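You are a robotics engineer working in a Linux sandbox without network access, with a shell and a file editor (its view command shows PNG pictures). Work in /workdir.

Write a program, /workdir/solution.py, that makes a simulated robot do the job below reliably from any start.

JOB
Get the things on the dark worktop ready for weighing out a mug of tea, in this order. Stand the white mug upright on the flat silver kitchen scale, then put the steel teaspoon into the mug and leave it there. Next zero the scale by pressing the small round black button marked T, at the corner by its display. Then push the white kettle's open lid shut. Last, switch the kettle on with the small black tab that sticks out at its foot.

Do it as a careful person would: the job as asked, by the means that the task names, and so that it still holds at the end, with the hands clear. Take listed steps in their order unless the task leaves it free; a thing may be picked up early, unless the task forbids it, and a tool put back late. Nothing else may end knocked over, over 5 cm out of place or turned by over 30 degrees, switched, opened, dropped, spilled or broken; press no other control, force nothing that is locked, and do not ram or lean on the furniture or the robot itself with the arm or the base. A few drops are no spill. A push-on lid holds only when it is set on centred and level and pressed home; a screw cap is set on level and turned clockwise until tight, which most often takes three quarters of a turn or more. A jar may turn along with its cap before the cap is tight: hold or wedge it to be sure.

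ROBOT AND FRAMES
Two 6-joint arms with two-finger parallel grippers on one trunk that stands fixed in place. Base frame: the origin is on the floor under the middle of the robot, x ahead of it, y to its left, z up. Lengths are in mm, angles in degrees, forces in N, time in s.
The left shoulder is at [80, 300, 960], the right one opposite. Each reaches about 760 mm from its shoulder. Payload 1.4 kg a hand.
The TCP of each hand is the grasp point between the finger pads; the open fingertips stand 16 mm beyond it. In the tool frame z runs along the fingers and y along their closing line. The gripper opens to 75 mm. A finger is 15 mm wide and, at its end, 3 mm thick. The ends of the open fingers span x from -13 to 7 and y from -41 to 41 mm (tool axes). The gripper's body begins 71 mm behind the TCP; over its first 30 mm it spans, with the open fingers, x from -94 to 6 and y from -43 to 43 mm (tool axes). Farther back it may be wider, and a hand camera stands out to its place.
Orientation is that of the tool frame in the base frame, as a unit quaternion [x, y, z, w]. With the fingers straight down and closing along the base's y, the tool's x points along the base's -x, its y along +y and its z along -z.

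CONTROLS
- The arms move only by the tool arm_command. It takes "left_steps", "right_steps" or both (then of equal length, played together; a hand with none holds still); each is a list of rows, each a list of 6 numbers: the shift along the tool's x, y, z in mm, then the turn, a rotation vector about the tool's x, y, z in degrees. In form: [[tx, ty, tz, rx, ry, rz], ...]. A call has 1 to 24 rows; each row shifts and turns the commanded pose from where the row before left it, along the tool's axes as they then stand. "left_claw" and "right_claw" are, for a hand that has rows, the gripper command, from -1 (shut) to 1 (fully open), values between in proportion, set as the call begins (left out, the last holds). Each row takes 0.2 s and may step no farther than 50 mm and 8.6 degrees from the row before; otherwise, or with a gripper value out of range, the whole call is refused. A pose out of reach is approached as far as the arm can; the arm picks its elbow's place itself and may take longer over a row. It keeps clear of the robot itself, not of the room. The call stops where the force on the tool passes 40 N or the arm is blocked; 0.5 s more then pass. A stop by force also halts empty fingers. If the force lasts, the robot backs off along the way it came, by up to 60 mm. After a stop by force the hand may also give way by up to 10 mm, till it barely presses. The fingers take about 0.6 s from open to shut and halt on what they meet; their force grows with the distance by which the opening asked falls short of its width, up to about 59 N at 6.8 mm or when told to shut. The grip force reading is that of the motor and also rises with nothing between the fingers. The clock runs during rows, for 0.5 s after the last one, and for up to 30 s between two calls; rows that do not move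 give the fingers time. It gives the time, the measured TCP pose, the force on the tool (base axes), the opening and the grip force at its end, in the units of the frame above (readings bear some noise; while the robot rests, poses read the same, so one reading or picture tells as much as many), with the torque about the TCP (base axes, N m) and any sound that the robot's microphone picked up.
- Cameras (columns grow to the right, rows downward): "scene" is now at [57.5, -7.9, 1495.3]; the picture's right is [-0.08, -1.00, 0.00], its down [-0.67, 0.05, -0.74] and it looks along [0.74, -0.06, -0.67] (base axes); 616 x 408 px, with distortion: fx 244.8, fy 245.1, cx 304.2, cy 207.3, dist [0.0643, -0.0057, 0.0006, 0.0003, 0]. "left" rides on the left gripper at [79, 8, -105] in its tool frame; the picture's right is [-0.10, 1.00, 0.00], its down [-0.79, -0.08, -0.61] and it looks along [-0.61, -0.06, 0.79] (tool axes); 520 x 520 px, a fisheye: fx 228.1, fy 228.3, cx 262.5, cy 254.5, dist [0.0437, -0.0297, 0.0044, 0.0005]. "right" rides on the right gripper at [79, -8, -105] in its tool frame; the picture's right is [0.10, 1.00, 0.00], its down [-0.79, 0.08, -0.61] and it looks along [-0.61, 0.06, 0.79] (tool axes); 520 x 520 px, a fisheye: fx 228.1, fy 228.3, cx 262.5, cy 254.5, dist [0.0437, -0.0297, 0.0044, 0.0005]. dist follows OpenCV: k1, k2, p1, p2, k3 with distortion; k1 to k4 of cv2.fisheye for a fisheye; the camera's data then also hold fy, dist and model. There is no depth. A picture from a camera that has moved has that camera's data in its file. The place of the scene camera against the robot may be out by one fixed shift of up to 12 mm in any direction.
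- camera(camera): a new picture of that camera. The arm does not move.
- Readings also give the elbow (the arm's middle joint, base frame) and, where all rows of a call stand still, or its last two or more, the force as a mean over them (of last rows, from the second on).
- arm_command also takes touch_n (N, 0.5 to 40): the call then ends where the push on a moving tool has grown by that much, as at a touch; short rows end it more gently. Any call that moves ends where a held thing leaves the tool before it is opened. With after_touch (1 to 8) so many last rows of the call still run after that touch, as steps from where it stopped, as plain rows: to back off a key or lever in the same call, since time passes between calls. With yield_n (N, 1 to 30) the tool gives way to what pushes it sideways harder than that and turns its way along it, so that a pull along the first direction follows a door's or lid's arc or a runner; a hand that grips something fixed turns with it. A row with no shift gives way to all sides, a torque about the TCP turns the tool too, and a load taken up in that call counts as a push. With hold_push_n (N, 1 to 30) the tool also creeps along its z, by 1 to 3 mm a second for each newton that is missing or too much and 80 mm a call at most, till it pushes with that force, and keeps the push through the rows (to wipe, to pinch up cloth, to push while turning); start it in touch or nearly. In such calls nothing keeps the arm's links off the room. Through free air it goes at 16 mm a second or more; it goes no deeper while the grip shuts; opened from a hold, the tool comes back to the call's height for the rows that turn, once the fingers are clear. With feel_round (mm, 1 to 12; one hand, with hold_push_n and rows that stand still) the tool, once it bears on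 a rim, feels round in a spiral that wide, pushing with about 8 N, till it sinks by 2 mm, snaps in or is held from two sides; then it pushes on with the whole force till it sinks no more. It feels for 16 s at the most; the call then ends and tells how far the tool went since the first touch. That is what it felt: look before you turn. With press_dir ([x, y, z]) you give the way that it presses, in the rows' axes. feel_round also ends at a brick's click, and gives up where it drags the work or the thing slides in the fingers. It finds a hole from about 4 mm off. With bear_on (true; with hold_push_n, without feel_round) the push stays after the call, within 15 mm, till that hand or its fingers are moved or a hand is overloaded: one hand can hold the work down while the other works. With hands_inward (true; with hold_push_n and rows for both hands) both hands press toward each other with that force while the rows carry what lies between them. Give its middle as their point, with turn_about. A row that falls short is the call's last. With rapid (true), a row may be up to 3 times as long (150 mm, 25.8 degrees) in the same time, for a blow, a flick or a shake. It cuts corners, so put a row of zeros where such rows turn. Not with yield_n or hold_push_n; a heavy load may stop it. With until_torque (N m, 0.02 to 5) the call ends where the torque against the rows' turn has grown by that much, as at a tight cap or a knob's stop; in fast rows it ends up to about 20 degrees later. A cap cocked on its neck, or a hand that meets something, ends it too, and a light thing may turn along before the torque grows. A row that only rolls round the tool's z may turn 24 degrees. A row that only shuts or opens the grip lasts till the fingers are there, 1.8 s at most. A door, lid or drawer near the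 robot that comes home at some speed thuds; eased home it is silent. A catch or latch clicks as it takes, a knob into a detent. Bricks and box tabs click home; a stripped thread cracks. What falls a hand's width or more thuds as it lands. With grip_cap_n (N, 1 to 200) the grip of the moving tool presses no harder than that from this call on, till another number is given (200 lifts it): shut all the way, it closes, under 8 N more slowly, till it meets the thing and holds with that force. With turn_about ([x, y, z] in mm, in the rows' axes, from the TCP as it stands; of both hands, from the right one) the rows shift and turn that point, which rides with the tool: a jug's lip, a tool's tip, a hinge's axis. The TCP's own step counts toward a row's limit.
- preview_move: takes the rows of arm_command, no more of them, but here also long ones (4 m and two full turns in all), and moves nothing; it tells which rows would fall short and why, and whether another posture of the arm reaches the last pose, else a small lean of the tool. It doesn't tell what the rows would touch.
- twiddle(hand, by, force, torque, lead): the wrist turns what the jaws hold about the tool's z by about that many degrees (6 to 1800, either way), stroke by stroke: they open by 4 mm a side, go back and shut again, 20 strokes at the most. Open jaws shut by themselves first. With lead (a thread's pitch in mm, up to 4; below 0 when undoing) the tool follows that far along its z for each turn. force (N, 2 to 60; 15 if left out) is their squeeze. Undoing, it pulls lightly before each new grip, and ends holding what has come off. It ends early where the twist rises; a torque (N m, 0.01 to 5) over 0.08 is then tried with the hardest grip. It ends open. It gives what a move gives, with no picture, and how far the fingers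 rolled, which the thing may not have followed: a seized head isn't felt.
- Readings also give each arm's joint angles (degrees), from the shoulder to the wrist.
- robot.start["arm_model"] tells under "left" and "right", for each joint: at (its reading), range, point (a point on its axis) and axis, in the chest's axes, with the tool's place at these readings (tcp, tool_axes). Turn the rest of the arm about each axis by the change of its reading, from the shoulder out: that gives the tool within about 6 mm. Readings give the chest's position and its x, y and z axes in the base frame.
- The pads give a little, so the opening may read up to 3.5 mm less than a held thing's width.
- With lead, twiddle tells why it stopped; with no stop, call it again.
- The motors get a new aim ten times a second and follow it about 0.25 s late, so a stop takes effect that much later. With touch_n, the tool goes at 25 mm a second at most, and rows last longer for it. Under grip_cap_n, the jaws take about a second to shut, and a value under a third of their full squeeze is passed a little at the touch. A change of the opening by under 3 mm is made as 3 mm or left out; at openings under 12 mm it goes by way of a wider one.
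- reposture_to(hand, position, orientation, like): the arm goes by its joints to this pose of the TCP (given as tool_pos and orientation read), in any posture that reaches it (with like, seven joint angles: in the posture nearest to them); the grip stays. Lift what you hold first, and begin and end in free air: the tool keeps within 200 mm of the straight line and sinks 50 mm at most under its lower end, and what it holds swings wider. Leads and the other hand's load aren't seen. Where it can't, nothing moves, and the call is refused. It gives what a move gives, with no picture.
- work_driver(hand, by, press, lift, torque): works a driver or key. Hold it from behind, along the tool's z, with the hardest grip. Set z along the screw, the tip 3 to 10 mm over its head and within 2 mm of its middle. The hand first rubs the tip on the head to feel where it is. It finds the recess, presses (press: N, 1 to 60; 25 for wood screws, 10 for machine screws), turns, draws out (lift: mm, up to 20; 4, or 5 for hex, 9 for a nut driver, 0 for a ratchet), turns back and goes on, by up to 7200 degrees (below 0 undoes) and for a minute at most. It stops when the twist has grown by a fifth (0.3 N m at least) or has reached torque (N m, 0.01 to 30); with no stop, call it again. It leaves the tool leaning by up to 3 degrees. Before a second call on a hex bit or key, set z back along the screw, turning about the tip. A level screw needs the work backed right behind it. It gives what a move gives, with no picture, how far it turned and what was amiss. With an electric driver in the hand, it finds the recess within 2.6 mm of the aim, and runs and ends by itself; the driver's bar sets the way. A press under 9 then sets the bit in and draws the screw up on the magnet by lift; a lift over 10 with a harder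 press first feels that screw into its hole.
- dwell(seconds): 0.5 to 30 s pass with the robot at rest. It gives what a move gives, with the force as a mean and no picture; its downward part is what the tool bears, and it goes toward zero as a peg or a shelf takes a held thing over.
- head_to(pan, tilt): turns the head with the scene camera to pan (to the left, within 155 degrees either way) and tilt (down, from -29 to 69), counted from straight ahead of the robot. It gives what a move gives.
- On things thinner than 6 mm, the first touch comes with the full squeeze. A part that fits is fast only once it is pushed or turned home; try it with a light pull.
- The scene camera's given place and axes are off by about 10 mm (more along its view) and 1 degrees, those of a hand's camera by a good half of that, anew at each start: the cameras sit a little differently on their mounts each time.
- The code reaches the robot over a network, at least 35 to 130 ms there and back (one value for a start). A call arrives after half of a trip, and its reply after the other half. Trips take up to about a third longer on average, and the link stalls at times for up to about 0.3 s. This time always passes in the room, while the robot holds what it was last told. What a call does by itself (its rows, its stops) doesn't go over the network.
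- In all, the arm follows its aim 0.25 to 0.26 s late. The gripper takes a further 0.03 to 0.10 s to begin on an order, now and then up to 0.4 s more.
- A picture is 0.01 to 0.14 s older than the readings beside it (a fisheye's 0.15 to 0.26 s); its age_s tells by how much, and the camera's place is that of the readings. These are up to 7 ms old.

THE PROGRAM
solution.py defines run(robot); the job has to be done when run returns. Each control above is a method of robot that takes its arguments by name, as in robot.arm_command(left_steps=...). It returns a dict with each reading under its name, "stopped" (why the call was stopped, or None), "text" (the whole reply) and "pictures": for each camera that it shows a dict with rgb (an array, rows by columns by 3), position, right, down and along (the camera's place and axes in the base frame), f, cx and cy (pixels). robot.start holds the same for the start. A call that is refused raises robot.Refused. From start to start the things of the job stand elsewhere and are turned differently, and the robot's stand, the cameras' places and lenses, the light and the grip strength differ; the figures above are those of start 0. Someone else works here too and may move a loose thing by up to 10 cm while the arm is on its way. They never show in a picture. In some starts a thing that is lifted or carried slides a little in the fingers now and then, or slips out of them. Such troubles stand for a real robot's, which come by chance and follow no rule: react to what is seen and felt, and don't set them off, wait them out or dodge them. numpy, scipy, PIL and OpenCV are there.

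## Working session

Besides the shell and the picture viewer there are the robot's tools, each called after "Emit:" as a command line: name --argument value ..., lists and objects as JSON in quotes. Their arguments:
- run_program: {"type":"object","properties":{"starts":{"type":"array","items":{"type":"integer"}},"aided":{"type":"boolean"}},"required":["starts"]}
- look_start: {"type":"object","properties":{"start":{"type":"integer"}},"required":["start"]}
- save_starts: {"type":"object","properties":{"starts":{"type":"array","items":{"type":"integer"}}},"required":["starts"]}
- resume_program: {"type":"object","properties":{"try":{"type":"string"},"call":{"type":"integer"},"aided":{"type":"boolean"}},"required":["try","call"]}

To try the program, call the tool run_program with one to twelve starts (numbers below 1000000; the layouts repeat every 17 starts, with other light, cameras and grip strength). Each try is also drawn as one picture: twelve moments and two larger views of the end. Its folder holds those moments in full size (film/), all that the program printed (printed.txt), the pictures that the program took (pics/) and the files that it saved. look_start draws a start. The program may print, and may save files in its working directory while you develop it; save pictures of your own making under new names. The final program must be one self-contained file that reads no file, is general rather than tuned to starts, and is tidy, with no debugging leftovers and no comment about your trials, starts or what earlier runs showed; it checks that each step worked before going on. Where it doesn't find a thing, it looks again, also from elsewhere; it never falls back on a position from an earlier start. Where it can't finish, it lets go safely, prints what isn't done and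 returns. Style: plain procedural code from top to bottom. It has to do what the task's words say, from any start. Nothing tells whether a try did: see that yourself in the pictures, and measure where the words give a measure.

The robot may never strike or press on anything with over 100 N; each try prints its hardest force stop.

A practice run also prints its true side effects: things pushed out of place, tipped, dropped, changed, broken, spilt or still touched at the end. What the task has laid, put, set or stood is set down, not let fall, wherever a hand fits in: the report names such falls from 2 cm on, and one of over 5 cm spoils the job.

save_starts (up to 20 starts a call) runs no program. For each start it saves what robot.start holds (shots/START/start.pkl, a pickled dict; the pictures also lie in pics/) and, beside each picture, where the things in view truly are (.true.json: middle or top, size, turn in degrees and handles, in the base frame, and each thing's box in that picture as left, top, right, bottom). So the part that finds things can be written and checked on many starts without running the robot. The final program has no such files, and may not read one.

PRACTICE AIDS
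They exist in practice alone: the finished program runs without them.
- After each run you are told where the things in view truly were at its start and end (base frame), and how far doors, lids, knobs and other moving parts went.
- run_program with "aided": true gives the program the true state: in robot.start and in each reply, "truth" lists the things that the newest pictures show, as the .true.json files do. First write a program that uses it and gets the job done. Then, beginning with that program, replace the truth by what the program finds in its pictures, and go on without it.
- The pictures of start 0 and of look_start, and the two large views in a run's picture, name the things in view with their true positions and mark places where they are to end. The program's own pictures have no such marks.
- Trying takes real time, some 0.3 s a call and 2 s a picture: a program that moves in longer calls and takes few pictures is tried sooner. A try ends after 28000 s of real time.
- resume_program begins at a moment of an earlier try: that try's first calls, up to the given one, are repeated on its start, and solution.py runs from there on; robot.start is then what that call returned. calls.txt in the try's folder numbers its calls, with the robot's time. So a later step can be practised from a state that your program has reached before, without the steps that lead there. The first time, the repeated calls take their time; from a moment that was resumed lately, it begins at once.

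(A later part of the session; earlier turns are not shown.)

View /workdir/runs/039_start232/film.png

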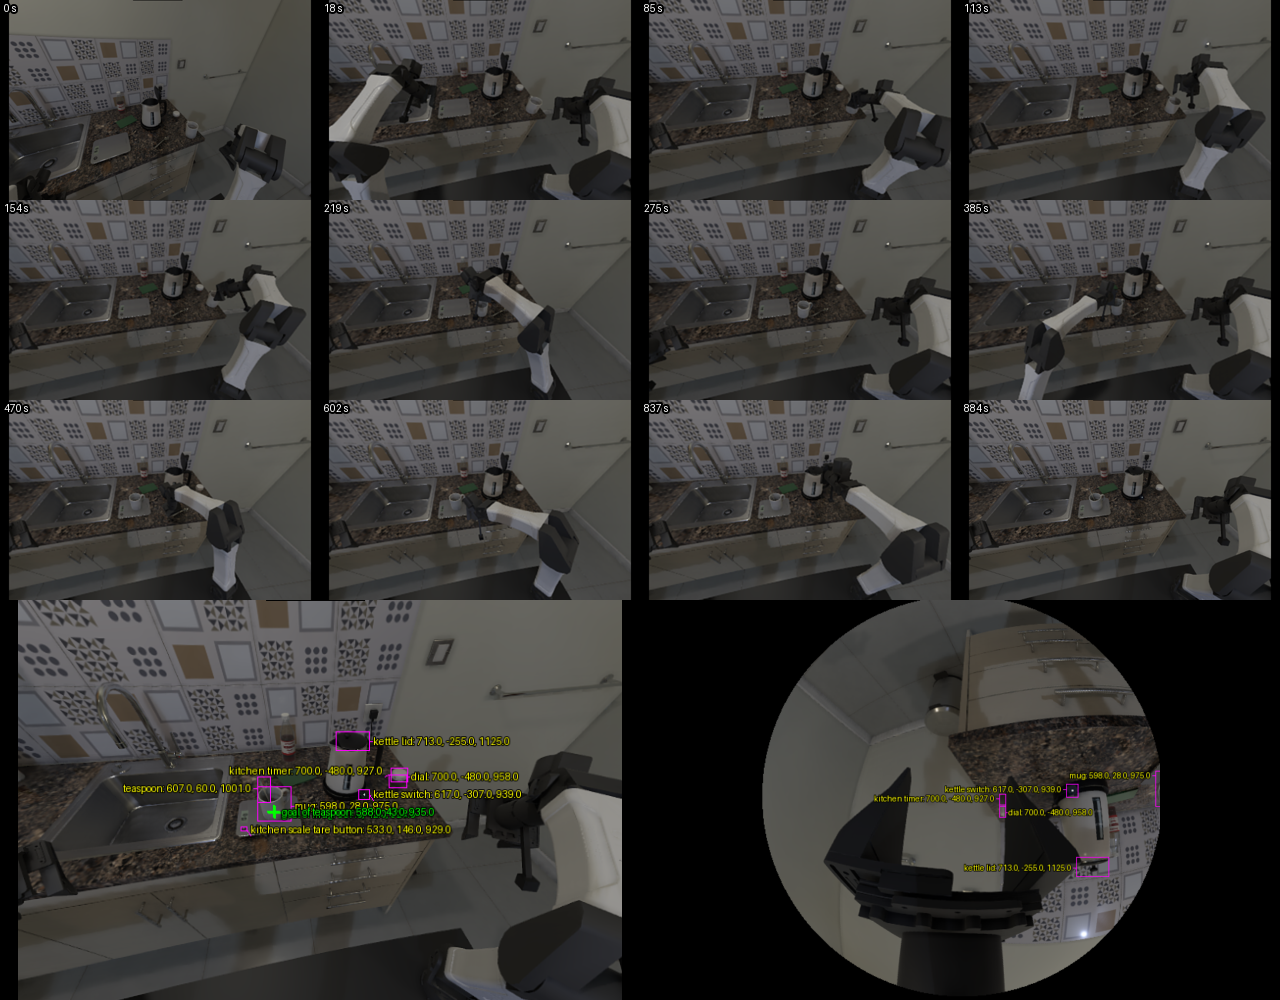

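Emit:
run_program --starts '[240,241,242,243,244,245,246,247,248,249,250,251]' --aided false

```text
start 240: the program ran to its end; ended at 433 s after 208 calls; force stops 0; side effects: none; picture: runs/040_start240/film.png
truly, at the start (base frame, mm): mug middle [513.0, -378.0, 957.0], turned 23.0 degrees; kitchen scale pan top [587.0, 42.0, 928.0], turned 180.0 degrees; teaspoon middle [553.0, -229.0, 917.0], turned 98.0 degrees; tea mug top [497.0, -385.0, 917.0], turned 23.0 degrees; kitchen scale tare button middle [532.0, 146.0, 929.0], slid to -0.0 (shut 0.0, open 2.0); kettle lid middle [713.0, -305.0, 1182.0], turned to 82.0 degrees (shut 0.0, open 82.0); kettle switch middle [615.0, -307.0, 948.0], turned to 0.0 degrees (shut 0.0, open 14.0); kitchen scale middle [587.0, 60.0, 919.0], turned 180.0 degrees
truly, at the end (base frame, mm): mug middle [603.0, 47.0, 975.0], turned 35.0 degrees; kitchen scale pan top [588.0, 42.0, 928.0], turned 180.0 degrees; teaspoon middle [599.0, 56.0, 1000.0], turned -131.0 degrees; tea mug top [589.0, 36.0, 935.0], turned 35.0 degrees; kitchen scale tare button middle [533.0, 146.0, 929.0], slid to -0.0 (shut 0.0, open 2.0); kettle lid middle [713.0, -255.0, 1125.0], turned to -0.0 degrees (shut 0.0, open 82.0); kettle switch middle [617.0, -307.0, 939.0], turned to 14.0 degrees (shut 0.0, open 14.0); dial middle [700.0, -480.0, 958.0], turned to 0.0 degrees (shut 0.0, open 355.0); kitchen timer middle [700.0, -480.0, 927.0], turned -90.0 degrees
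truly, parts that move: kitchen scale tare button slides from 0 (shut) to 2 (open) mm: -0 at the start, -0 to 2 on the way, -0 at the end; kettle lid turns from 0 (shut) to 82 (open) degrees: 82 at the start, -0 to 82 on the way, -0 at the end; kettle switch turns from 0 (shut) to 14 (open) degrees: 0 at the start, 0 to 14 on the way, 14 at the end; dial turns from 0 (shut) to 355 (open) degrees: 0 at the start, 0 to 0 on the way, 0 at the end; top sink counter drawer slides from 0 (shut) to 475 (open) mm: 0 at the start, 0 to 0 on the way, 0 at the end; second sink counter drawer slides from 0 (shut) to 475 (open) mm: 0 at the start, 0 to 0 on the way, 0 at the end

start 241: the program ran to its end; ended at 530 s after 248 calls; force stops 0; side effects: none; picture: runs/040_start241/film.png
truly, at the start (base frame, mm): mug middle [551.0, -305.0, 957.0], turned -143.0 degrees; kitchen scale pan top [637.0, 192.0, 928.0], turned 180.0 degrees; teaspoon middle [568.0, -94.0, 917.0], turned -173.0 degrees; tea mug top [565.0, -294.0, 917.0], turned -143.0 degrees; kitchen scale tare button middle [582.0, 296.0, 929.0], slid to -0.0 (shut 0.0, open 2.0); kettle lid middle [763.0, -155.0, 1182.0], turned to 82.0 degrees (shut 0.0, open 82.0); kettle switch middle [665.0, -157.0, 948.0], turned to 0.0 degrees (shut 0.0, open 14.0); kitchen scale middle [637.0, 210.0, 919.0], turned 180.0 degrees
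truly, at the end (base frame, mm): mug middle [668.0, 196.0, 975.0], turned -7.0 degrees; kitchen scale pan top [638.0, 192.0, 928.0], turned -180.0 degrees; teaspoon middle [665.0, 185.0, 998.0], turned 146.0 degrees; tea mug top [650.0, 198.0, 935.0], turned -7.0 degrees; kitchen scale tare button middle [583.0, 296.0, 929.0], slid to -0.0 (shut 0.0, open 2.0); kettle lid middle [763.0, -105.0, 1125.0], turned to -0.0 degrees (shut 0.0, open 82.0); kettle switch middle [667.0, -157.0, 939.0], turned to 14.0 degrees (shut 0.0, open 14.0); kitchen scale middle [638.0, 210.0, 919.0], turned -180.0 degrees
truly, parts that move: kitchen scale tare button slides from 0 (shut) to 2 (open) mm: -0 at the start, -0 to 2 on the way, -0 at the end; kettle lid turns from 0 (shut) to 82 (open) degrees: 82 at the start, -0 to 82 on the way, -0 at the end; kettle switch turns from 0 (shut) to 14 (open) degrees: 0 at the start, 0 to 14 on the way, 14 at the end; top sink counter drawer slides from 0 (shut) to 475 (open) mm: 0 at the start, 0 to 0 on the way, 0 at the end; dial turns from 0 (shut) to 355 (open) degrees: 0 at the start, 0 to 0 on the way, 0 at the end; second sink counter drawer slides from 0 (shut) to 475 (open) mm: 0 at the start, 0 to 0 on the way, 0 at the end

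start 242: the program ran to its end; ended at 706 s after 341 calls; force stops 0; side effects: none; picture: runs/040_start242/film.png
truly, at the start (base frame, mm): mug middle [554.0, -186.0, 957.0], turned -5.0 degrees; kitchen scale pan top [637.0, 192.0, 928.0], turned 180.0 degrees; teaspoon middle [640.0, -45.0, 917.0], turned 90.0 degrees; tea mug top [536.0, -184.0, 917.0], turned -5.0 degrees; kitchen scale tare button middle [582.0, 296.0, 929.0], slid to -0.0 (shut 0.0, open 2.0); kettle lid middle [763.0, -155.0, 1182.0], turned to 82.0 degrees (shut 0.0, open 82.0); kettle switch middle [665.0, -157.0, 948.0], turned to 0.0 degrees (shut 0.0, open 14.0); kitchen scale middle [637.0, 210.0, 919.0], turned 180.0 degrees; kitchen timer middle [750.0, -330.0, 927.0], turned -90.0 degrees; dial middle [750.0, -330.0, 958.0], turned to 0.0 degrees (shut 0.0, open 355.0); top sink counter drawer middle [719.0, -89.0, 787.0], slid to 0.0 (shut 0.0, open 475.0); kettle base middle [762.0, -102.0, 921.0], turned -90.0 degrees; kettle middle [762.0, -133.0, 1024.0], turned -90.0 degrees
truly, at the end (base frame, mm): mug middle [663.0, 189.0, 975.0], turned -19.0 degrees; kitchen scale pan top [638.0, 192.0, 928.0], turned 180.0 degrees; teaspoon middle [667.0, 184.0, 1000.0], turned 153.0 degrees; tea mug top [646.0, 194.0, 935.0], turned -19.0 degrees; kitchen scale tare button middle [583.0, 296.0, 929.0], slid to -0.0 (shut 0.0, open 2.0); kettle lid middle [763.0, -105.0, 1125.0], turned to -0.0 degrees (shut 0.0, open 82.0); kettle switch middle [667.0, -157.0, 939.0], turned to 14.0 degrees (shut 0.0, open 14.0)
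truly, parts that move: kitchen scale tare button slides from 0 (shut) to 2 (open) mm: -0 at the start, -0 to 2 on the way, -0 at the end; kettle lid turns from 0 (shut) to 82 (open) degrees: 82 at the start, -0 to 82 on the way, -0 at the end; kettle switch turns from 0 (shut) to 14 (open) degrees: 0 at the start, 0 to 14 on the way, 14 at the end; dial turns from 0 (shut) to 355 (open) degrees: 0 at the start, 0 to 0 on the way, 0 at the end; top sink counter drawer slides from 0 (shut) to 475 (open) mm: 0 at the start, 0 to 0 on the way, 0 at the end; second sink counter drawer slides from 0 (shut) to 475 (open) mm: 0 at the start, 0 to 0 on the way, 0 at the end

start 243: the program ran to its end; ended at 533 s after 248 calls; force stops 0; side effects: none; picture: runs/040_start243/film.png
truly, at the start (base frame, mm): mug middle [532.0, -211.0, 957.0], turned 65.0 degrees; kitchen scale pan top [637.0, 192.0, 928.0], turned 180.0 degrees; teaspoon middle [565.0, -27.0, 917.0], turned -19.0 degrees; tea mug top [524.0, -227.0, 917.0], turned 65.0 degrees; kitchen scale tare button middle [582.0, 296.0, 929.0], slid to -0.0 (shut 0.0, open 2.0); kettle lid middle [763.0, -155.0, 1182.0], turned to 82.0 degrees (shut 0.0, open 82.0); kettle switch middle [665.0, -157.0, 948.0], turned to 0.0 degrees (shut 0.0, open 14.0); kitchen scale middle [637.0, 210.0, 919.0], turned 180.0 degrees; kitchen timer middle [750.0, -330.0, 927.0], turned -90.0 degrees; dial middle [750.0, -330.0, 958.0], turned to 0.0 degrees (shut 0.0, open 355.0)
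truly, at the end (base frame, mm): mug middle [663.0, 187.0, 975.0], turned -3.0 degrees; kitchen scale pan top [638.0, 192.0, 928.0], turned 180.0 degrees; teaspoon middle [626.0, 174.0, 999.0], turned 38.0 degrees; tea mug top [645.0, 188.0, 935.0], turned -3.0 degrees; kitchen scale tare button middle [583.0, 296.0, 929.0], slid to -0.0 (shut 0.0, open 2.0); kettle lid middle [763.0, -105.0, 1125.0], turned to -0.0 degrees (shut 0.0, open 82.0); kettle switch middle [666.0, -157.0, 939.0], turned to 14.0 degrees (shut 0.0, open 14.0)
truly, parts that move: kitchen scale tare button slides from 0 (shut) to 2 (open) mm: -0 at the start, -0 to 2 on the way, -0 at the end; kettle lid turns from 0 (shut) to 82 (open) degrees: 82 at the start, -0 to 82 on the way, -0 at the end; kettle switch turns from 0 (shut) to 14 (open) degrees: 0 at the start, 0 to 14 on the way, 14 at the end; dial turns from 0 (shut) to 355 (open) degrees: 0 at the start, 0 to 0 on the way, 0 at the end; top sink counter drawer slides from 0 (shut) to 475 (open) mm: 0 at the start, 0 to 0 on the way, 0 at the end; second sink counter drawer slides from 0 (shut) to 475 (open) mm: 0 at the start, 0 to 0 on the way, 0 at the end

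start 244: the program ran to its end; ended at 513 s after 242 calls; force stops 0; side effects: none; picture: runs/040_start244/film.png
truly, at the start (base frame, mm): mug middle [559.0, -175.0, 957.0], turned -50.0 degrees; kitchen scale pan top [637.0, 192.0, 928.0], turned 180.0 degrees; teaspoon middle [579.0, 12.0, 917.0], turned -18.0 degrees; tea mug top [547.0, -161.0, 917.0], turned -50.0 degrees; kitchen scale tare button middle [582.0, 296.0, 929.0], slid to -0.0 (shut 0.0, open 2.0); kettle lid middle [763.0, -155.0, 1182.0], turned to 82.0 degrees (shut 0.0, open 82.0); kettle switch middle [665.0, -157.0, 948.0], turned to 0.0 degrees (shut 0.0, open 14.0); kitchen scale middle [637.0, 210.0, 919.0], turned 180.0 degrees; kitchen timer middle [750.0, -330.0, 927.0], turned -90.0 degrees; dial middle [750.0, -330.0, 958.0], turned to 0.0 degrees (shut 0.0, open 355.0); top sink counter drawer middle [719.0, -89.0, 787.0], slid to 0.0 (shut 0.0, open 475.0); kettle base middle [762.0, -102.0, 921.0], turned -90.0 degrees; kettle middle [762.0, -133.0, 1024.0], turned -90.0 degrees
truly, at the end (base frame, mm): mug middle [659.0, 183.0, 975.0], turned -8.0 degrees; kitchen scale pan top [638.0, 192.0, 928.0], turned 180.0 degrees; teaspoon middle [627.0, 172.0, 996.0], turned 41.0 degrees; tea mug top [641.0, 185.0, 935.0], turned -8.0 degrees; kitchen scale tare button middle [583.0, 296.0, 929.0], slid to -0.0 (shut 0.0, open 2.0); kettle lid middle [763.0, -105.0, 1125.0], turned to -0.0 degrees (shut 0.0, open 82.0); kettle switch middle [667.0, -157.0, 939.0], turned to 14.0 degrees (shut 0.0, open 14.0)
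truly, parts that move: kitchen scale tare button slides from 0 (shut) to 2 (open) mm: -0 at the start, -0 to 2 on the way, -0 at the end; kettle lid turns from 0 (shut) to 82 (open) degrees: 82 at the start, -0 to 82 on the way, -0 at the end; kettle switch turns from 0 (shut) to 14 (open) degrees: 0 at the start, 0 to 14 on the way, 14 at the end; dial turns from 0 (shut) to 355 (open) degrees: 0 at the start, 0 to 0 on the way, 0 at the end; top sink counter drawer slides from 0 (shut) to 475 (open) mm: 0 at the start, 0 to 0 on the way, 0 at the end; second sink counter drawer slides from 0 (shut) to 475 (open) mm: 0 at the start, 0 to 0 on the way, 0 at the end

start 245: the program ran to its end; ended at 574 s after 272 calls; force stops 0; side effects: none; picture: runs/040_start245/film.png
truly, at the start (base frame, mm): mug middle [575.0, -159.0, 957.0], turned 68.0 degrees; kitchen scale pan top [637.0, 192.0, 928.0], turned 180.0 degrees; teaspoon middle [592.0, 14.0, 917.0], turned 103.0 degrees; tea mug top [568.0, -176.0, 917.0], turned 68.0 degrees; kitchen scale tare button middle [582.0, 296.0, 929.0], slid to -0.0 (shut 0.0, open 2.0); kettle lid middle [763.0, -155.0, 1182.0], turned to 82.0 degrees (shut 0.0, open 82.0); kettle switch middle [665.0, -157.0, 948.0], turned to 0.0 degrees (shut 0.0, open 14.0); kitchen scale middle [637.0, 210.0, 919.0], turned 180.0 degrees; kitchen timer middle [750.0, -330.0, 927.0], turned -90.0 degrees; dial middle [750.0, -330.0, 958.0], turned to 0.0 degrees (shut 0.0, open 355.0); top sink counter drawer middle [719.0, -89.0, 787.0], slid to 0.0 (shut 0.0, open 475.0); kettle base middle [762.0, -102.0, 921.0], turned -90.0 degrees; kettle middle [762.0, -133.0, 1024.0], turned -90.0 degrees
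truly, at the end (base frame, mm): mug middle [659.0, 197.0, 975.0], turned -6.0 degrees; kitchen scale pan top [638.0, 192.0, 928.0], turned 180.0 degrees; teaspoon middle [659.0, 187.0, 1000.0], turned 146.0 degrees; tea mug top [641.0, 199.0, 935.0], turned -6.0 degrees; kitchen scale tare button middle [583.0, 296.0, 929.0], slid to -0.0 (shut 0.0, open 2.0); kettle lid middle [763.0, -105.0, 1125.0], turned to -0.0 degrees (shut 0.0, open 82.0); kettle switch middle [667.0, -157.0, 939.0], turned to 14.0 degrees (shut 0.0, open 14.0)
truly, parts that move: kitchen scale tare button slides from 0 (shut) to 2 (open) mm: -0 at the start, -0 to 2 on the way, -0 at the end; kettle lid turns from 0 (shut) to 82 (open) degrees: 82 at the start, -0 to 82 on the way, -0 at the end; kettle switch turns from 0 (shut) to 14 (open) degrees: 0 at the start, 0 to 14 on the way, 14 at the end; dial turns from 0 (shut) to 355 (open) degrees: 0 at the start, 0 to 0 on the way, 0 at the end; top sink counter drawer slides from 0 (shut) to 475 (open) mm: 0 at the start, 0 to 0 on the way, 0 at the end; second sink counter drawer slides from 0 (shut) to 475 (open) mm: 0 at the start, 0 to 0 on the way, 0 at the end

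start 246: the program ran to its end; ended at 390 s after 177 calls; force stops 0; side effects: none; picture: runs/040_start246/film.png
truly, at the start (base frame, mm): mug middle [496.0, -447.0, 957.0], turned 62.0 degrees; kitchen scale pan top [587.0, 42.0, 928.0], turned 180.0 degrees; teaspoon middle [490.0, -211.0, 917.0], turned -48.0 degrees; tea mug top [488.0, -463.0, 917.0], turned 62.0 degrees; kitchen scale tare button middle [532.0, 146.0, 929.0], slid to -0.0 (shut 0.0, open 2.0); kettle lid middle [713.0, -305.0, 1182.0], turned to 82.0 degrees (shut 0.0, open 82.0); kettle switch middle [615.0, -307.0, 948.0], turned to 0.0 degrees (shut 0.0, open 14.0); kitchen scale middle [587.0, 60.0, 919.0], turned 180.0 degrees
truly, at the end (base frame, mm): mug middle [592.0, 40.0, 975.0], turned 57.0 degrees; kitchen scale pan top [588.0, 42.0, 928.0], turned 180.0 degrees; teaspoon middle [600.0, 37.0, 998.0], turned -151.0 degrees; tea mug top [582.0, 25.0, 935.0], turned 57.0 degrees; kitchen scale tare button middle [533.0, 146.0, 929.0], slid to -0.0 (shut 0.0, open 2.0); kettle lid middle [713.0, -255.0, 1125.0], turned to -0.0 degrees (shut 0.0, open 82.0); kettle switch middle [617.0, -307.0, 939.0], turned to 14.0 degrees (shut 0.0, open 14.0); dial middle [700.0, -480.0, 958.0], turned to 0.0 degrees (shut 0.0, open 355.0); kitchen timer middle [700.0, -480.0, 927.0], turned -90.0 degrees
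truly, parts that move: kitchen scale tare button slides from 0 (shut) to 2 (open) mm: -0 at the start, -0 to 2 on the way, -0 at the end; kettle lid turns from 0 (shut) to 82 (open) degrees: 82 at the start, -0 to 82 on the way, -0 at the end; kettle switch turns from 0 (shut) to 14 (open) degrees: 0 at the start, 0 to 14 on the way, 14 at the end; dial turns from 0 (shut) to 355 (open) degrees: 0 at the start, 0 to 0 on the way, 0 at the end; top sink counter drawer slides from 0 (shut) to 475 (open) mm: 0 at the start, 0 to 0 on the way, 0 at the end; second sink counter drawer slides from 0 (shut) to 475 (open) mm: 0 at the start, 0 to 0 on the way, 0 at the end

start 247: the program ran to its end; ended at 393 s after 181 calls; force stops 0; side effects: none; picture: runs/040_start247/film.png
truly, at the start (base frame, mm): mug middle [529.0, -482.0, 957.0], turned -138.0 degrees; kitchen scale pan top [587.0, 42.0, 928.0], turned 180.0 degrees; teaspoon middle [469.0, -233.0, 917.0], turned 66.0 degrees; tea mug top [542.0, -470.0, 917.0], turned -138.0 degrees; kitchen scale tare button middle [532.0, 146.0, 929.0], slid to -0.0 (shut 0.0, open 2.0); kettle lid middle [713.0, -305.0, 1182.0], turned to 82.0 degrees (shut 0.0, open 82.0); kettle switch middle [615.0, -307.0, 948.0], turned to 0.0 degrees (shut 0.0, open 14.0); kitchen scale middle [587.0, 60.0, 919.0], turned 180.0 degrees
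truly, at the end (base frame, mm): mug middle [582.0, 42.0, 975.0], turned -45.0 degrees; teaspoon middle [590.0, 71.0, 1001.0], turned -150.0 degrees; tea mug top [570.0, 55.0, 935.0], turned -45.0 degrees; kitchen scale tare button middle [533.0, 146.0, 929.0], slid to -0.0 (shut 0.0, open 2.0); kettle lid middle [713.0, -255.0, 1125.0], turned to -0.0 degrees (shut 0.0, open 82.0); kettle switch middle [617.0, -307.0, 939.0], turned to 14.0 degrees (shut 0.0, open 14.0); dial middle [700.0, -480.0, 958.0], turned to 0.0 degrees (shut 0.0, open 355.0); kitchen timer middle [700.0, -480.0, 927.0], turned -90.0 degrees
truly, parts that move: kitchen scale tare button slides from 0 (shut) to 2 (open) mm: -0 at the start, -0 to 2 on the way, -0 at the end; kettle lid turns from 0 (shut) to 82 (open) degrees: 82 at the start, -0 to 82 on the way, -0 at the end; kettle switch turns from 0 (shut) to 14 (open) degrees: 0 at the start, 0 to 14 on the way, 14 at the end; dial turns from 0 (shut) to 355 (open) degrees: 0 at the start, 0 to 0 on the way, 0 at the end; top sink counter drawer slides from 0 (shut) to 475 (open) mm: 0 at the start, 0 to 0 on the way, 0 at the end; second sink counter drawer slides from 0 (shut) to 475 (open) mm: 0 at the start, 0 to 0 on the way, 0 at the end

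start 248: the program ran to its end; ended at 383 s after 173 calls; force stops 0; side effects: none; picture: runs/040_start248/film.png
truly, at the start (base frame, mm): mug middle [544.0, -368.0, 957.0], turned -53.0 degrees; kitchen scale pan top [587.0, 42.0, 928.0], turned 180.0 degrees; teaspoon middle [529.0, -112.0, 917.0], turned -18.0 degrees; tea mug top [533.0, -354.0, 917.0], turned -53.0 degrees; kitchen scale tare button middle [532.0, 146.0, 929.0], slid to -0.0 (shut 0.0, open 2.0); kettle lid middle [713.0, -305.0, 1182.0], turned to 82.0 degrees (shut 0.0, open 82.0); kettle switch middle [615.0, -307.0, 948.0], turned to 0.0 degrees (shut 0.0, open 14.0); kitchen scale middle [587.0, 60.0, 919.0], turned 180.0 degrees
truly, at the end (base frame, mm): mug middle [597.0, 46.0, 975.0], turned -5.0 degrees; kitchen scale pan top [588.0, 42.0, 928.0], turned 180.0 degrees; teaspoon middle [595.0, 65.0, 1001.0], turned -129.0 degrees; tea mug top [579.0, 48.0, 935.0], turned -5.0 degrees; kitchen scale tare button middle [533.0, 146.0, 929.0], slid to -0.0 (shut 0.0, open 2.0); kettle lid middle [713.0, -255.0, 1125.0], turned to -0.0 degrees (shut 0.0, open 82.0); kettle switch middle [617.0, -307.0, 939.0], turned to 14.0 degrees (shut 0.0, open 14.0); dial middle [700.0, -480.0, 958.0], turned to 0.0 degrees (shut 0.0, open 355.0); kitchen timer middle [700.0, -480.0, 927.0], turned -90.0 degrees; kettle middle [712.0, -283.0, 1024.0], turned -90.0 degrees
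truly, parts that move: kitchen scale tare button slides from 0 (shut) to 2 (open) mm: -0 at the start, -0 to 2 on the way, -0 at the end; kettle lid turns from 0 (shut) to 82 (open) degrees: 82 at the start, -0 to 82 on the way, -0 at the end; kettle switch turns from 0 (shut) to 14 (open) degrees: 0 at the start, 0 to 14 on the way, 14 at the end; dial turns from 0 (shut) to 355 (open) degrees: 0 at the start, 0 to 0 on the way, 0 at the end; top sink counter drawer slides from 0 (shut) to 475 (open) mm: 0 at the start, 0 to 0 on the way, 0 at the end; second sink counter drawer slides from 0 (shut) to 475 (open) mm: 0 at the start, 0 to 0 on the way, 0 at the end

start 249: the program ran to its end; ended at 379 s after 177 calls; force stops 0; side effects: none; picture: runs/040_start249/film.png
truly, at the start (base frame, mm): mug middle [506.0, -484.0, 957.0], turned -6.0 degrees; kitchen scale pan top [587.0, 42.0, 928.0], turned 180.0 degrees; teaspoon middle [499.0, -253.0, 917.0], turned -72.0 degrees; tea mug top [488.0, -482.0, 917.0], turned -6.0 degrees; kitchen scale tare button middle [532.0, 146.0, 929.0], slid to -0.0 (shut 0.0, open 2.0); kettle lid middle [713.0, -305.0, 1182.0], turned to 82.0 degrees (shut 0.0, open 82.0); kettle switch middle [615.0, -307.0, 948.0], turned to 0.0 degrees (shut 0.0, open 14.0); kitchen scale middle [587.0, 60.0, 919.0], turned 180.0 degrees
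truly, at the end (base frame, mm): mug middle [594.0, 45.0, 975.0], turned 32.0 degrees; kitchen scale pan top [588.0, 42.0, 928.0], turned 180.0 degrees; teaspoon middle [591.0, 45.0, 996.0], turned -154.0 degrees; tea mug top [579.0, 35.0, 935.0], turned 32.0 degrees; kitchen scale tare button middle [533.0, 146.0, 929.0], slid to -0.0 (shut 0.0, open 2.0); kettle lid middle [713.0, -255.0, 1125.0], turned to -0.0 degrees (shut 0.0, open 82.0); kettle switch middle [616.0, -307.0, 939.0], turned to 14.0 degrees (shut 0.0, open 14.0); dial middle [700.0, -480.0, 958.0], turned to 0.0 degrees (shut 0.0, open 355.0); kitchen timer middle [700.0, -480.0, 927.0], turned -90.0 degrees
truly, parts that move: kitchen scale tare button slides from 0 (shut) to 2 (open) mm: -0 at the start, -0 to 2 on the way, -0 at the end; kettle lid turns from 0 (shut) to 82 (open) degrees: 82 at the start, -0 to 82 on the way, -0 at the end; kettle switch turns from 0 (shut) to 14 (open) degrees: 0 at the start, 0 to 14 on the way, 14 at the end; dial turns from 0 (shut) to 355 (open) degrees: 0 at the start, 0 to 0 on the way, 0 at the end; top sink counter drawer slides from 0 (shut) to 475 (open) mm: 0 at the start, 0 to 0 on the way, 0 at the end; second sink counter drawer slides from 0 (shut) to 475 (open) mm: 0 at the start, 0 to 0 on the way, 0 at the end

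start 250: the program ran to its end; ended at 445 s after 208 calls; force stops 0; side effects: none; picture: runs/040_start250/film.png
truly, at the start (base frame, mm): mug middle [553.0, -219.0, 957.0], turned 89.0 degrees; kitchen scale pan top [637.0, 192.0, 928.0], turned 180.0 degrees; teaspoon middle [507.0, 35.0, 917.0], turned -79.0 degrees; kitchen scale tare button middle [582.0, 296.0, 929.0], slid to -0.0 (shut 0.0, open 2.0); kettle lid middle [763.0, -155.0, 1182.0], turned to 82.0 degrees (shut 0.0, open 82.0); kettle switch middle [665.0, -157.0, 948.0], turned to 0.0 degrees (shut 0.0, open 14.0); kitchen scale middle [637.0, 210.0, 919.0], turned 180.0 degrees; kitchen timer middle [750.0, -330.0, 927.0], turned -90.0 degrees; dial middle [750.0, -330.0, 958.0], turned to 0.0 degrees (shut 0.0, open 355.0); top sink counter drawer middle [719.0, -89.0, 787.0], slid to 0.0 (shut 0.0, open 475.0); kettle base middle [762.0, -102.0, 921.0], turned -90.0 degrees; kettle middle [762.0, -133.0, 1024.0], turned -90.0 degrees
truly, at the end (base frame, mm): mug middle [652.0, 199.0, 975.0], turned 46.0 degrees; kitchen scale pan top [638.0, 192.0, 928.0], turned 180.0 degrees; teaspoon middle [652.0, 206.0, 999.0], turned -156.0 degrees; tea mug top [639.0, 187.0, 935.0], turned 46.0 degrees; kitchen scale tare button middle [583.0, 296.0, 929.0], slid to -0.0 (shut 0.0, open 2.0); kettle lid middle [763.0, -105.0, 1125.0], turned to -0.0 degrees (shut 0.0, open 82.0); kettle switch middle [667.0, -157.0, 939.0], turned to 14.0 degrees (shut 0.0, open 14.0)
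truly, parts that move: kitchen scale tare button slides from 0 (shut) to 2 (open) mm: -0 at the start, -0 to 2 on the way, -0 at the end; kettle lid turns from 0 (shut) to 82 (open) degrees: 82 at the start, -0 to 82 on the way, -0 at the end; kettle switch turns from 0 (shut) to 14 (open) degrees: 0 at the start, 0 to 14 on the way, 14 at the end; dial turns from 0 (shut) to 355 (open) degrees: 0 at the start, 0 to 0 on the way, 0 at the end; top sink counter drawer slides from 0 (shut) to 475 (open) mm: 0 at the start, 0 to 0 on the way, 0 at the end; second sink counter drawer slides from 0 (shut) to 475 (open) mm: 0 at the start, 0 to 0 on the way, 0 at the end

start 251: the program ran to its end; ended at 454 s after 207 calls; force stops 0; side effects: none; picture: runs/040_start251/film.png
truly, at the start (base frame, mm): mug middle [546.0, -355.0, 957.0], turned -84.0 degrees; kitchen scale pan top [587.0, 42.0, 928.0], turned 180.0 degrees; teaspoon middle [451.0, -99.0, 917.0], turned 72.0 degrees; tea mug top [544.0, -337.0, 917.0], turned -84.0 degrees; kitchen scale tare button middle [532.0, 146.0, 929.0], slid to -0.0 (shut 0.0, open 2.0); kettle lid middle [713.0, -305.0, 1182.0], turned to 82.0 degrees (shut 0.0, open 82.0); kettle switch middle [615.0, -307.0, 948.0], turned to 0.0 degrees (shut 0.0, open 14.0); kitchen scale middle [587.0, 60.0, 919.0], turned 180.0 degrees; top sink counter drawer middle [669.0, -239.0, 787.0], slid to 0.0 (shut 0.0, open 475.0); kettle base middle [712.0, -252.0, 921.0], turned -90.0 degrees; kettle middle [712.0, -283.0, 1024.0], turned -90.0 degrees; kitchen timer middle [700.0, -480.0, 927.0], turned -90.0 degrees; dial middle [700.0, -480.0, 958.0], turned to 0.0 degrees (shut 0.0, open 355.0); second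 sink counter drawer middle [669.0, -239.0, 641.0], slid to 0.0 (shut 0.0, open 475.0)
truly, at the end (base frame, mm): mug middle [572.0, 38.0, 975.0], turned -74.0 degrees; teaspoon middle [589.0, 55.0, 1000.0], turned -177.0 degrees; tea mug top [567.0, 55.0, 935.0], turned -74.0 degrees; kitchen scale tare button middle [533.0, 146.0, 929.0], slid to -0.0 (shut 0.0, open 2.0); kettle lid middle [713.0, -255.0, 1125.0], turned to -0.0 degrees (shut 0.0, open 82.0); kettle switch middle [617.0, -307.0, 939.0], turned to 14.0 degrees (shut 0.0, open 14.0); dial middle [700.0, -480.0, 958.0], turned to 0.0 degrees (shut 0.0, open 355.0); kitchen timer middle [700.0, -480.0, 927.0], turned -90.0 degrees
truly, parts that move: kitchen scale tare button slides from 0 (shut) to 2 (open) mm: -0 at the start, -0 to 2 on the way, -0 at the end; kettle lid turns from 0 (shut) to 82 (open) degrees: 82 at the start, -0 to 82 on the way, -0 at the end; kettle switch turns from 0 (shut) to 14 (open) degrees: 0 at the start, 0 to 14 on the way, 14 at the end; top sink counter drawer slides from 0 (shut) to 475 (open) mm: 0 at the start, 0 to 0 on the way, 0 at the end; dial turns from 0 (shut) to 355 (open) degrees: 0 at the start, 0 to 0 on the way, 0 at the end; second sink counter drawer slides from 0 (shut) to 475 (open) mm: 0 at the start, 0 to 0 on the way, 0 at the end
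```

```bash
cd /workdir && cp solution.py final_040.py && for d in runs/040_*; do echo "$d printed=[$(cat $d/printed.txt)] left=$(grep -c 'left the tool' $d/calls.txt) thud=$(grep -ci thud $d/calls.txt) click=$(grep -ci click $d/calls.txt) pics=$(ls $d/pics/*.png | wc -l)"; done; head -5 runs/040_start242/calls.txt | cut -c1-300; grep -n 'claw' runs/040_start242/calls.txt | cut -c1-220 | head -8; ls runs/040_start242; ls runs/040_start242/pics | tail -8
```

```text
runs/040_start240 printed=[] left=0 thud=0 click=0 pics=39
runs/040_start241 printed=[] left=0 thud=0 click=0 pics=44
runs/040_start242 printed=[] left=0 thud=0 click=0 pics=64
runs/040_start243 printed=[] left=0 thud=0 click=0 pics=44
runs/040_start244 printed=[] left=0 thud=0 click=0 pics=44
runs/040_start245 printed=[] left=0 thud=0 click=0 pics=48
runs/040_start246 printed=[] left=0 thud=0 click=0 pics=34
runs/040_start247 printed=[] left=0 thud=0 click=0 pics=34
runs/040_start248 printed=[] left=0 thud=0 click=0 pics=34
runs/040_start249 printed=[] left=0 thud=0 click=0 pics=34
runs/040_start250 printed=[] left=0 thud=0 click=0 pics=39
runs/040_start251 printed=[] left=0 thud=0 click=0 pics=38
1 2.0 s arm_command
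2 3.9 s arm_command
3 5.2 s head_to
4 7.8 s arm_command
5 10.3 s arm_command
calls.txt
film
film.png
pics
printed.txt
solution.py
365_right.json
365_right.png
368_right.json
368_right.png
371_right.json
371_right.png
385_right.json
385_right.png
```

View /workdir/runs/040_start242/film.png

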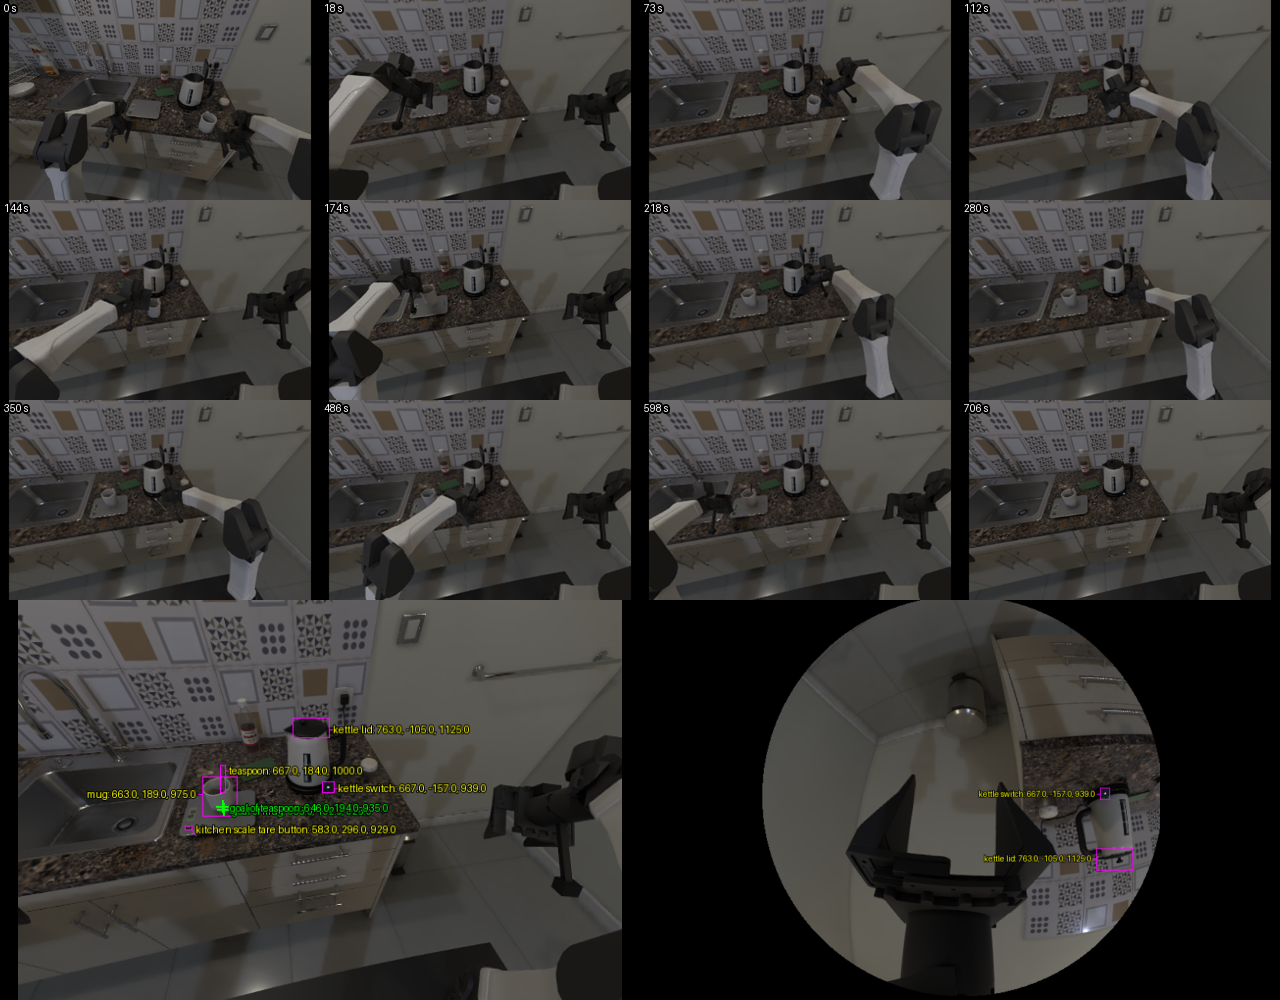

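```bash
cd /workdir && cat > /tmp/mont40.py <<'E'
import sys, glob, os, cv2, numpy as np
def tile(p, size):
    im = cv2.imread(p)
    if 'scene' not in p: im = im[90:430, 90:430]
    im = cv2.resize(im, (size, size), interpolation=cv2.INTER_AREA)
    im = np.clip(255 * (im / 255.) ** 0.75, 0, 255).astype(np.uint8)
    cv2.putText(im, p.split('start')[1][:3] + ' ' + os.path.basename(p)[:5], (2, 13), 0, 0.45, (0, 255, 255), 1)
    return im
def sheet(ps, size, cols, out):
    ts = [tile(p, size) for p in ps]
    ts += [np.zeros_like(ts[0])] * (-len(ts) % cols)
    cv2.imwrite(out, np.vstack([np.hstack(ts[i:i + cols]) for i in range(0, len(ts), cols)]))
pics = lambda s: sorted(glob.glob('runs/040_start%d/pics/*.png' % s))
if __name__ == '__main__':
    for s in range(240, 252):
        print(s, ' '.join(os.path.basename(p)[:5] for p in pics(s)[9:]))
    sheet(pics(242)[12:54], 200, 7, '/tmp/m242.png')
    sheet([p for s in range(240, 252) for p in (pics(s)[-12], pics(s)[-8], pics(s)[-1])], 230, 6, '/tmp/ends.png')
E
python3 /tmp/mont40.py
```

```text
240 031_r 037_r 055_r 069_r 073_r 077_r 083_l 099_l 101_s 116_l 119_l 124_l 129_r 132_r 135_r 139_r 156_r 172_l 176_l 180_l 183_l 195_l 200_r 203_r 206_r 220_r 224_r 227_r 230_r 242_r
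241 032_r 037_r 056_r 071_l 075_l 079_l 082_l 097_l 099_s 112_l 115_l 118_l 123_r 126_r 130_r 133_r 152_r 168_l 171_l 174_l 179_l 198_l 213_l 216_l 221_l 224_l 239_l 244_r 247_r 250_r 263_r 267_r 270_r 274_r 285_r
242 031_r 037_r 052_r 067_r 070_r 074_r 079_l 098_l 100_s 113_l 116_l 119_l 124_r 128_r 132_r 136_r 139_r 142_r 147_r 150_r 165_r 168_r 172_r 175_r 178_r 182_r 185_r 188_r 203_r 206_r 209_r 213_r 229_r 243_l 247_l 250_l 253_l 273_l 276_l 279_l 283_l 299_l 312_l 315_l 319_l 322_l 337_l 341_r 345_r 348_r 361_r 365_r 368_r 371_r 385_r
243 031_r 037_r 055_r 069_r 072_r 076_r 082_l 101_l 103_s 117_l 120_l 124_l 128_r 132_r 135_r 140_l 155_l 169_r 173_r 176_r 181_r 198_r 214_l 218_l 222_l 225_l 237_l 242_r 245_r 248_r 261_r 265_r 268_r 272_r 286_r
244 031_r 037_r 050_r 064_r 068_r 073_r 080_l 097_l 099_s 113_l 116_l 120_l 123_l 126_l 130_l 134_l 151_l 165_r 168_r 171_r 176_r 195_r 212_l 215_l 219_l 222_l 233_l 238_r 241_r 244_r 257_r 261_r 265_r 268_r 279_r
245 031_r 037_r 055_r 071_r 074_r 078_r 084_l 101_l 103_s 116_l 119_l 122_l 126_l 130_l 133_l 139_r 153_r 156_r 160_r 163_r 179_r 192_r 195_r 199_r 206_l 223_l 237_l 241_l 245_l 248_l 263_l 268_r 271_r 274_r 288_r 292_r 295_r 298_r 311_r
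246 032_r 038_r 058_r 060_s 075_l 079_l 082_l 087_r 091_r 094_r 099_r 118_r 134_l 137_l 140_l 144_l 159_l 164_r 167_r 170_r 185_r 189_r 192_r 196_r 209_r
247 031_r 037_r 055_r 057_s 073_l 077_l 082_l 087_r 090_r 094_r 098_r 119_r 136_l 139_l 142_l 146_l 161_l 166_r 169_r 172_r 187_r 191_r 194_r 197_r 212_r
248 032_r 038_r 056_r 058_s 075_l 078_l 082_l 087_r 090_r 094_r 099_r 118_r 135_l 138_l 142_l 145_l 158_l 162_r 165_r 169_r 183_r 188_r 191_r 194_r 206_r
249 031_r 037_r 056_r 058_s 074_l 078_l 081_l 086_r 090_r 093_r 098_r 117_r 134_l 137_l 140_l 144_l 157_l 162_r 165_r 168_r 182_r 186_r 189_r 193_r 208_r
250 032_r 038_r 055_r 069_r 072_r 076_r 083_l 101_l 103_s 119_l 122_l 127_l 131_l 134_l 137_l 142_l 160_l 174_l 177_l 182_l 185_l 197_l 202_r 205_r 208_r 222_r 226_r 229_r 232_r 244_r
251 032_r 038_r 062_r 065_r 069_r 074_r 091_r 093_s 108_l 112_l 115_l 120_r 123_r 127_r 131_r 152_r 171_l 174_l 178_l 181_l 193_l 198_r 201_r 204_r 217_r 222_r 225_r 228_r 243_r
```

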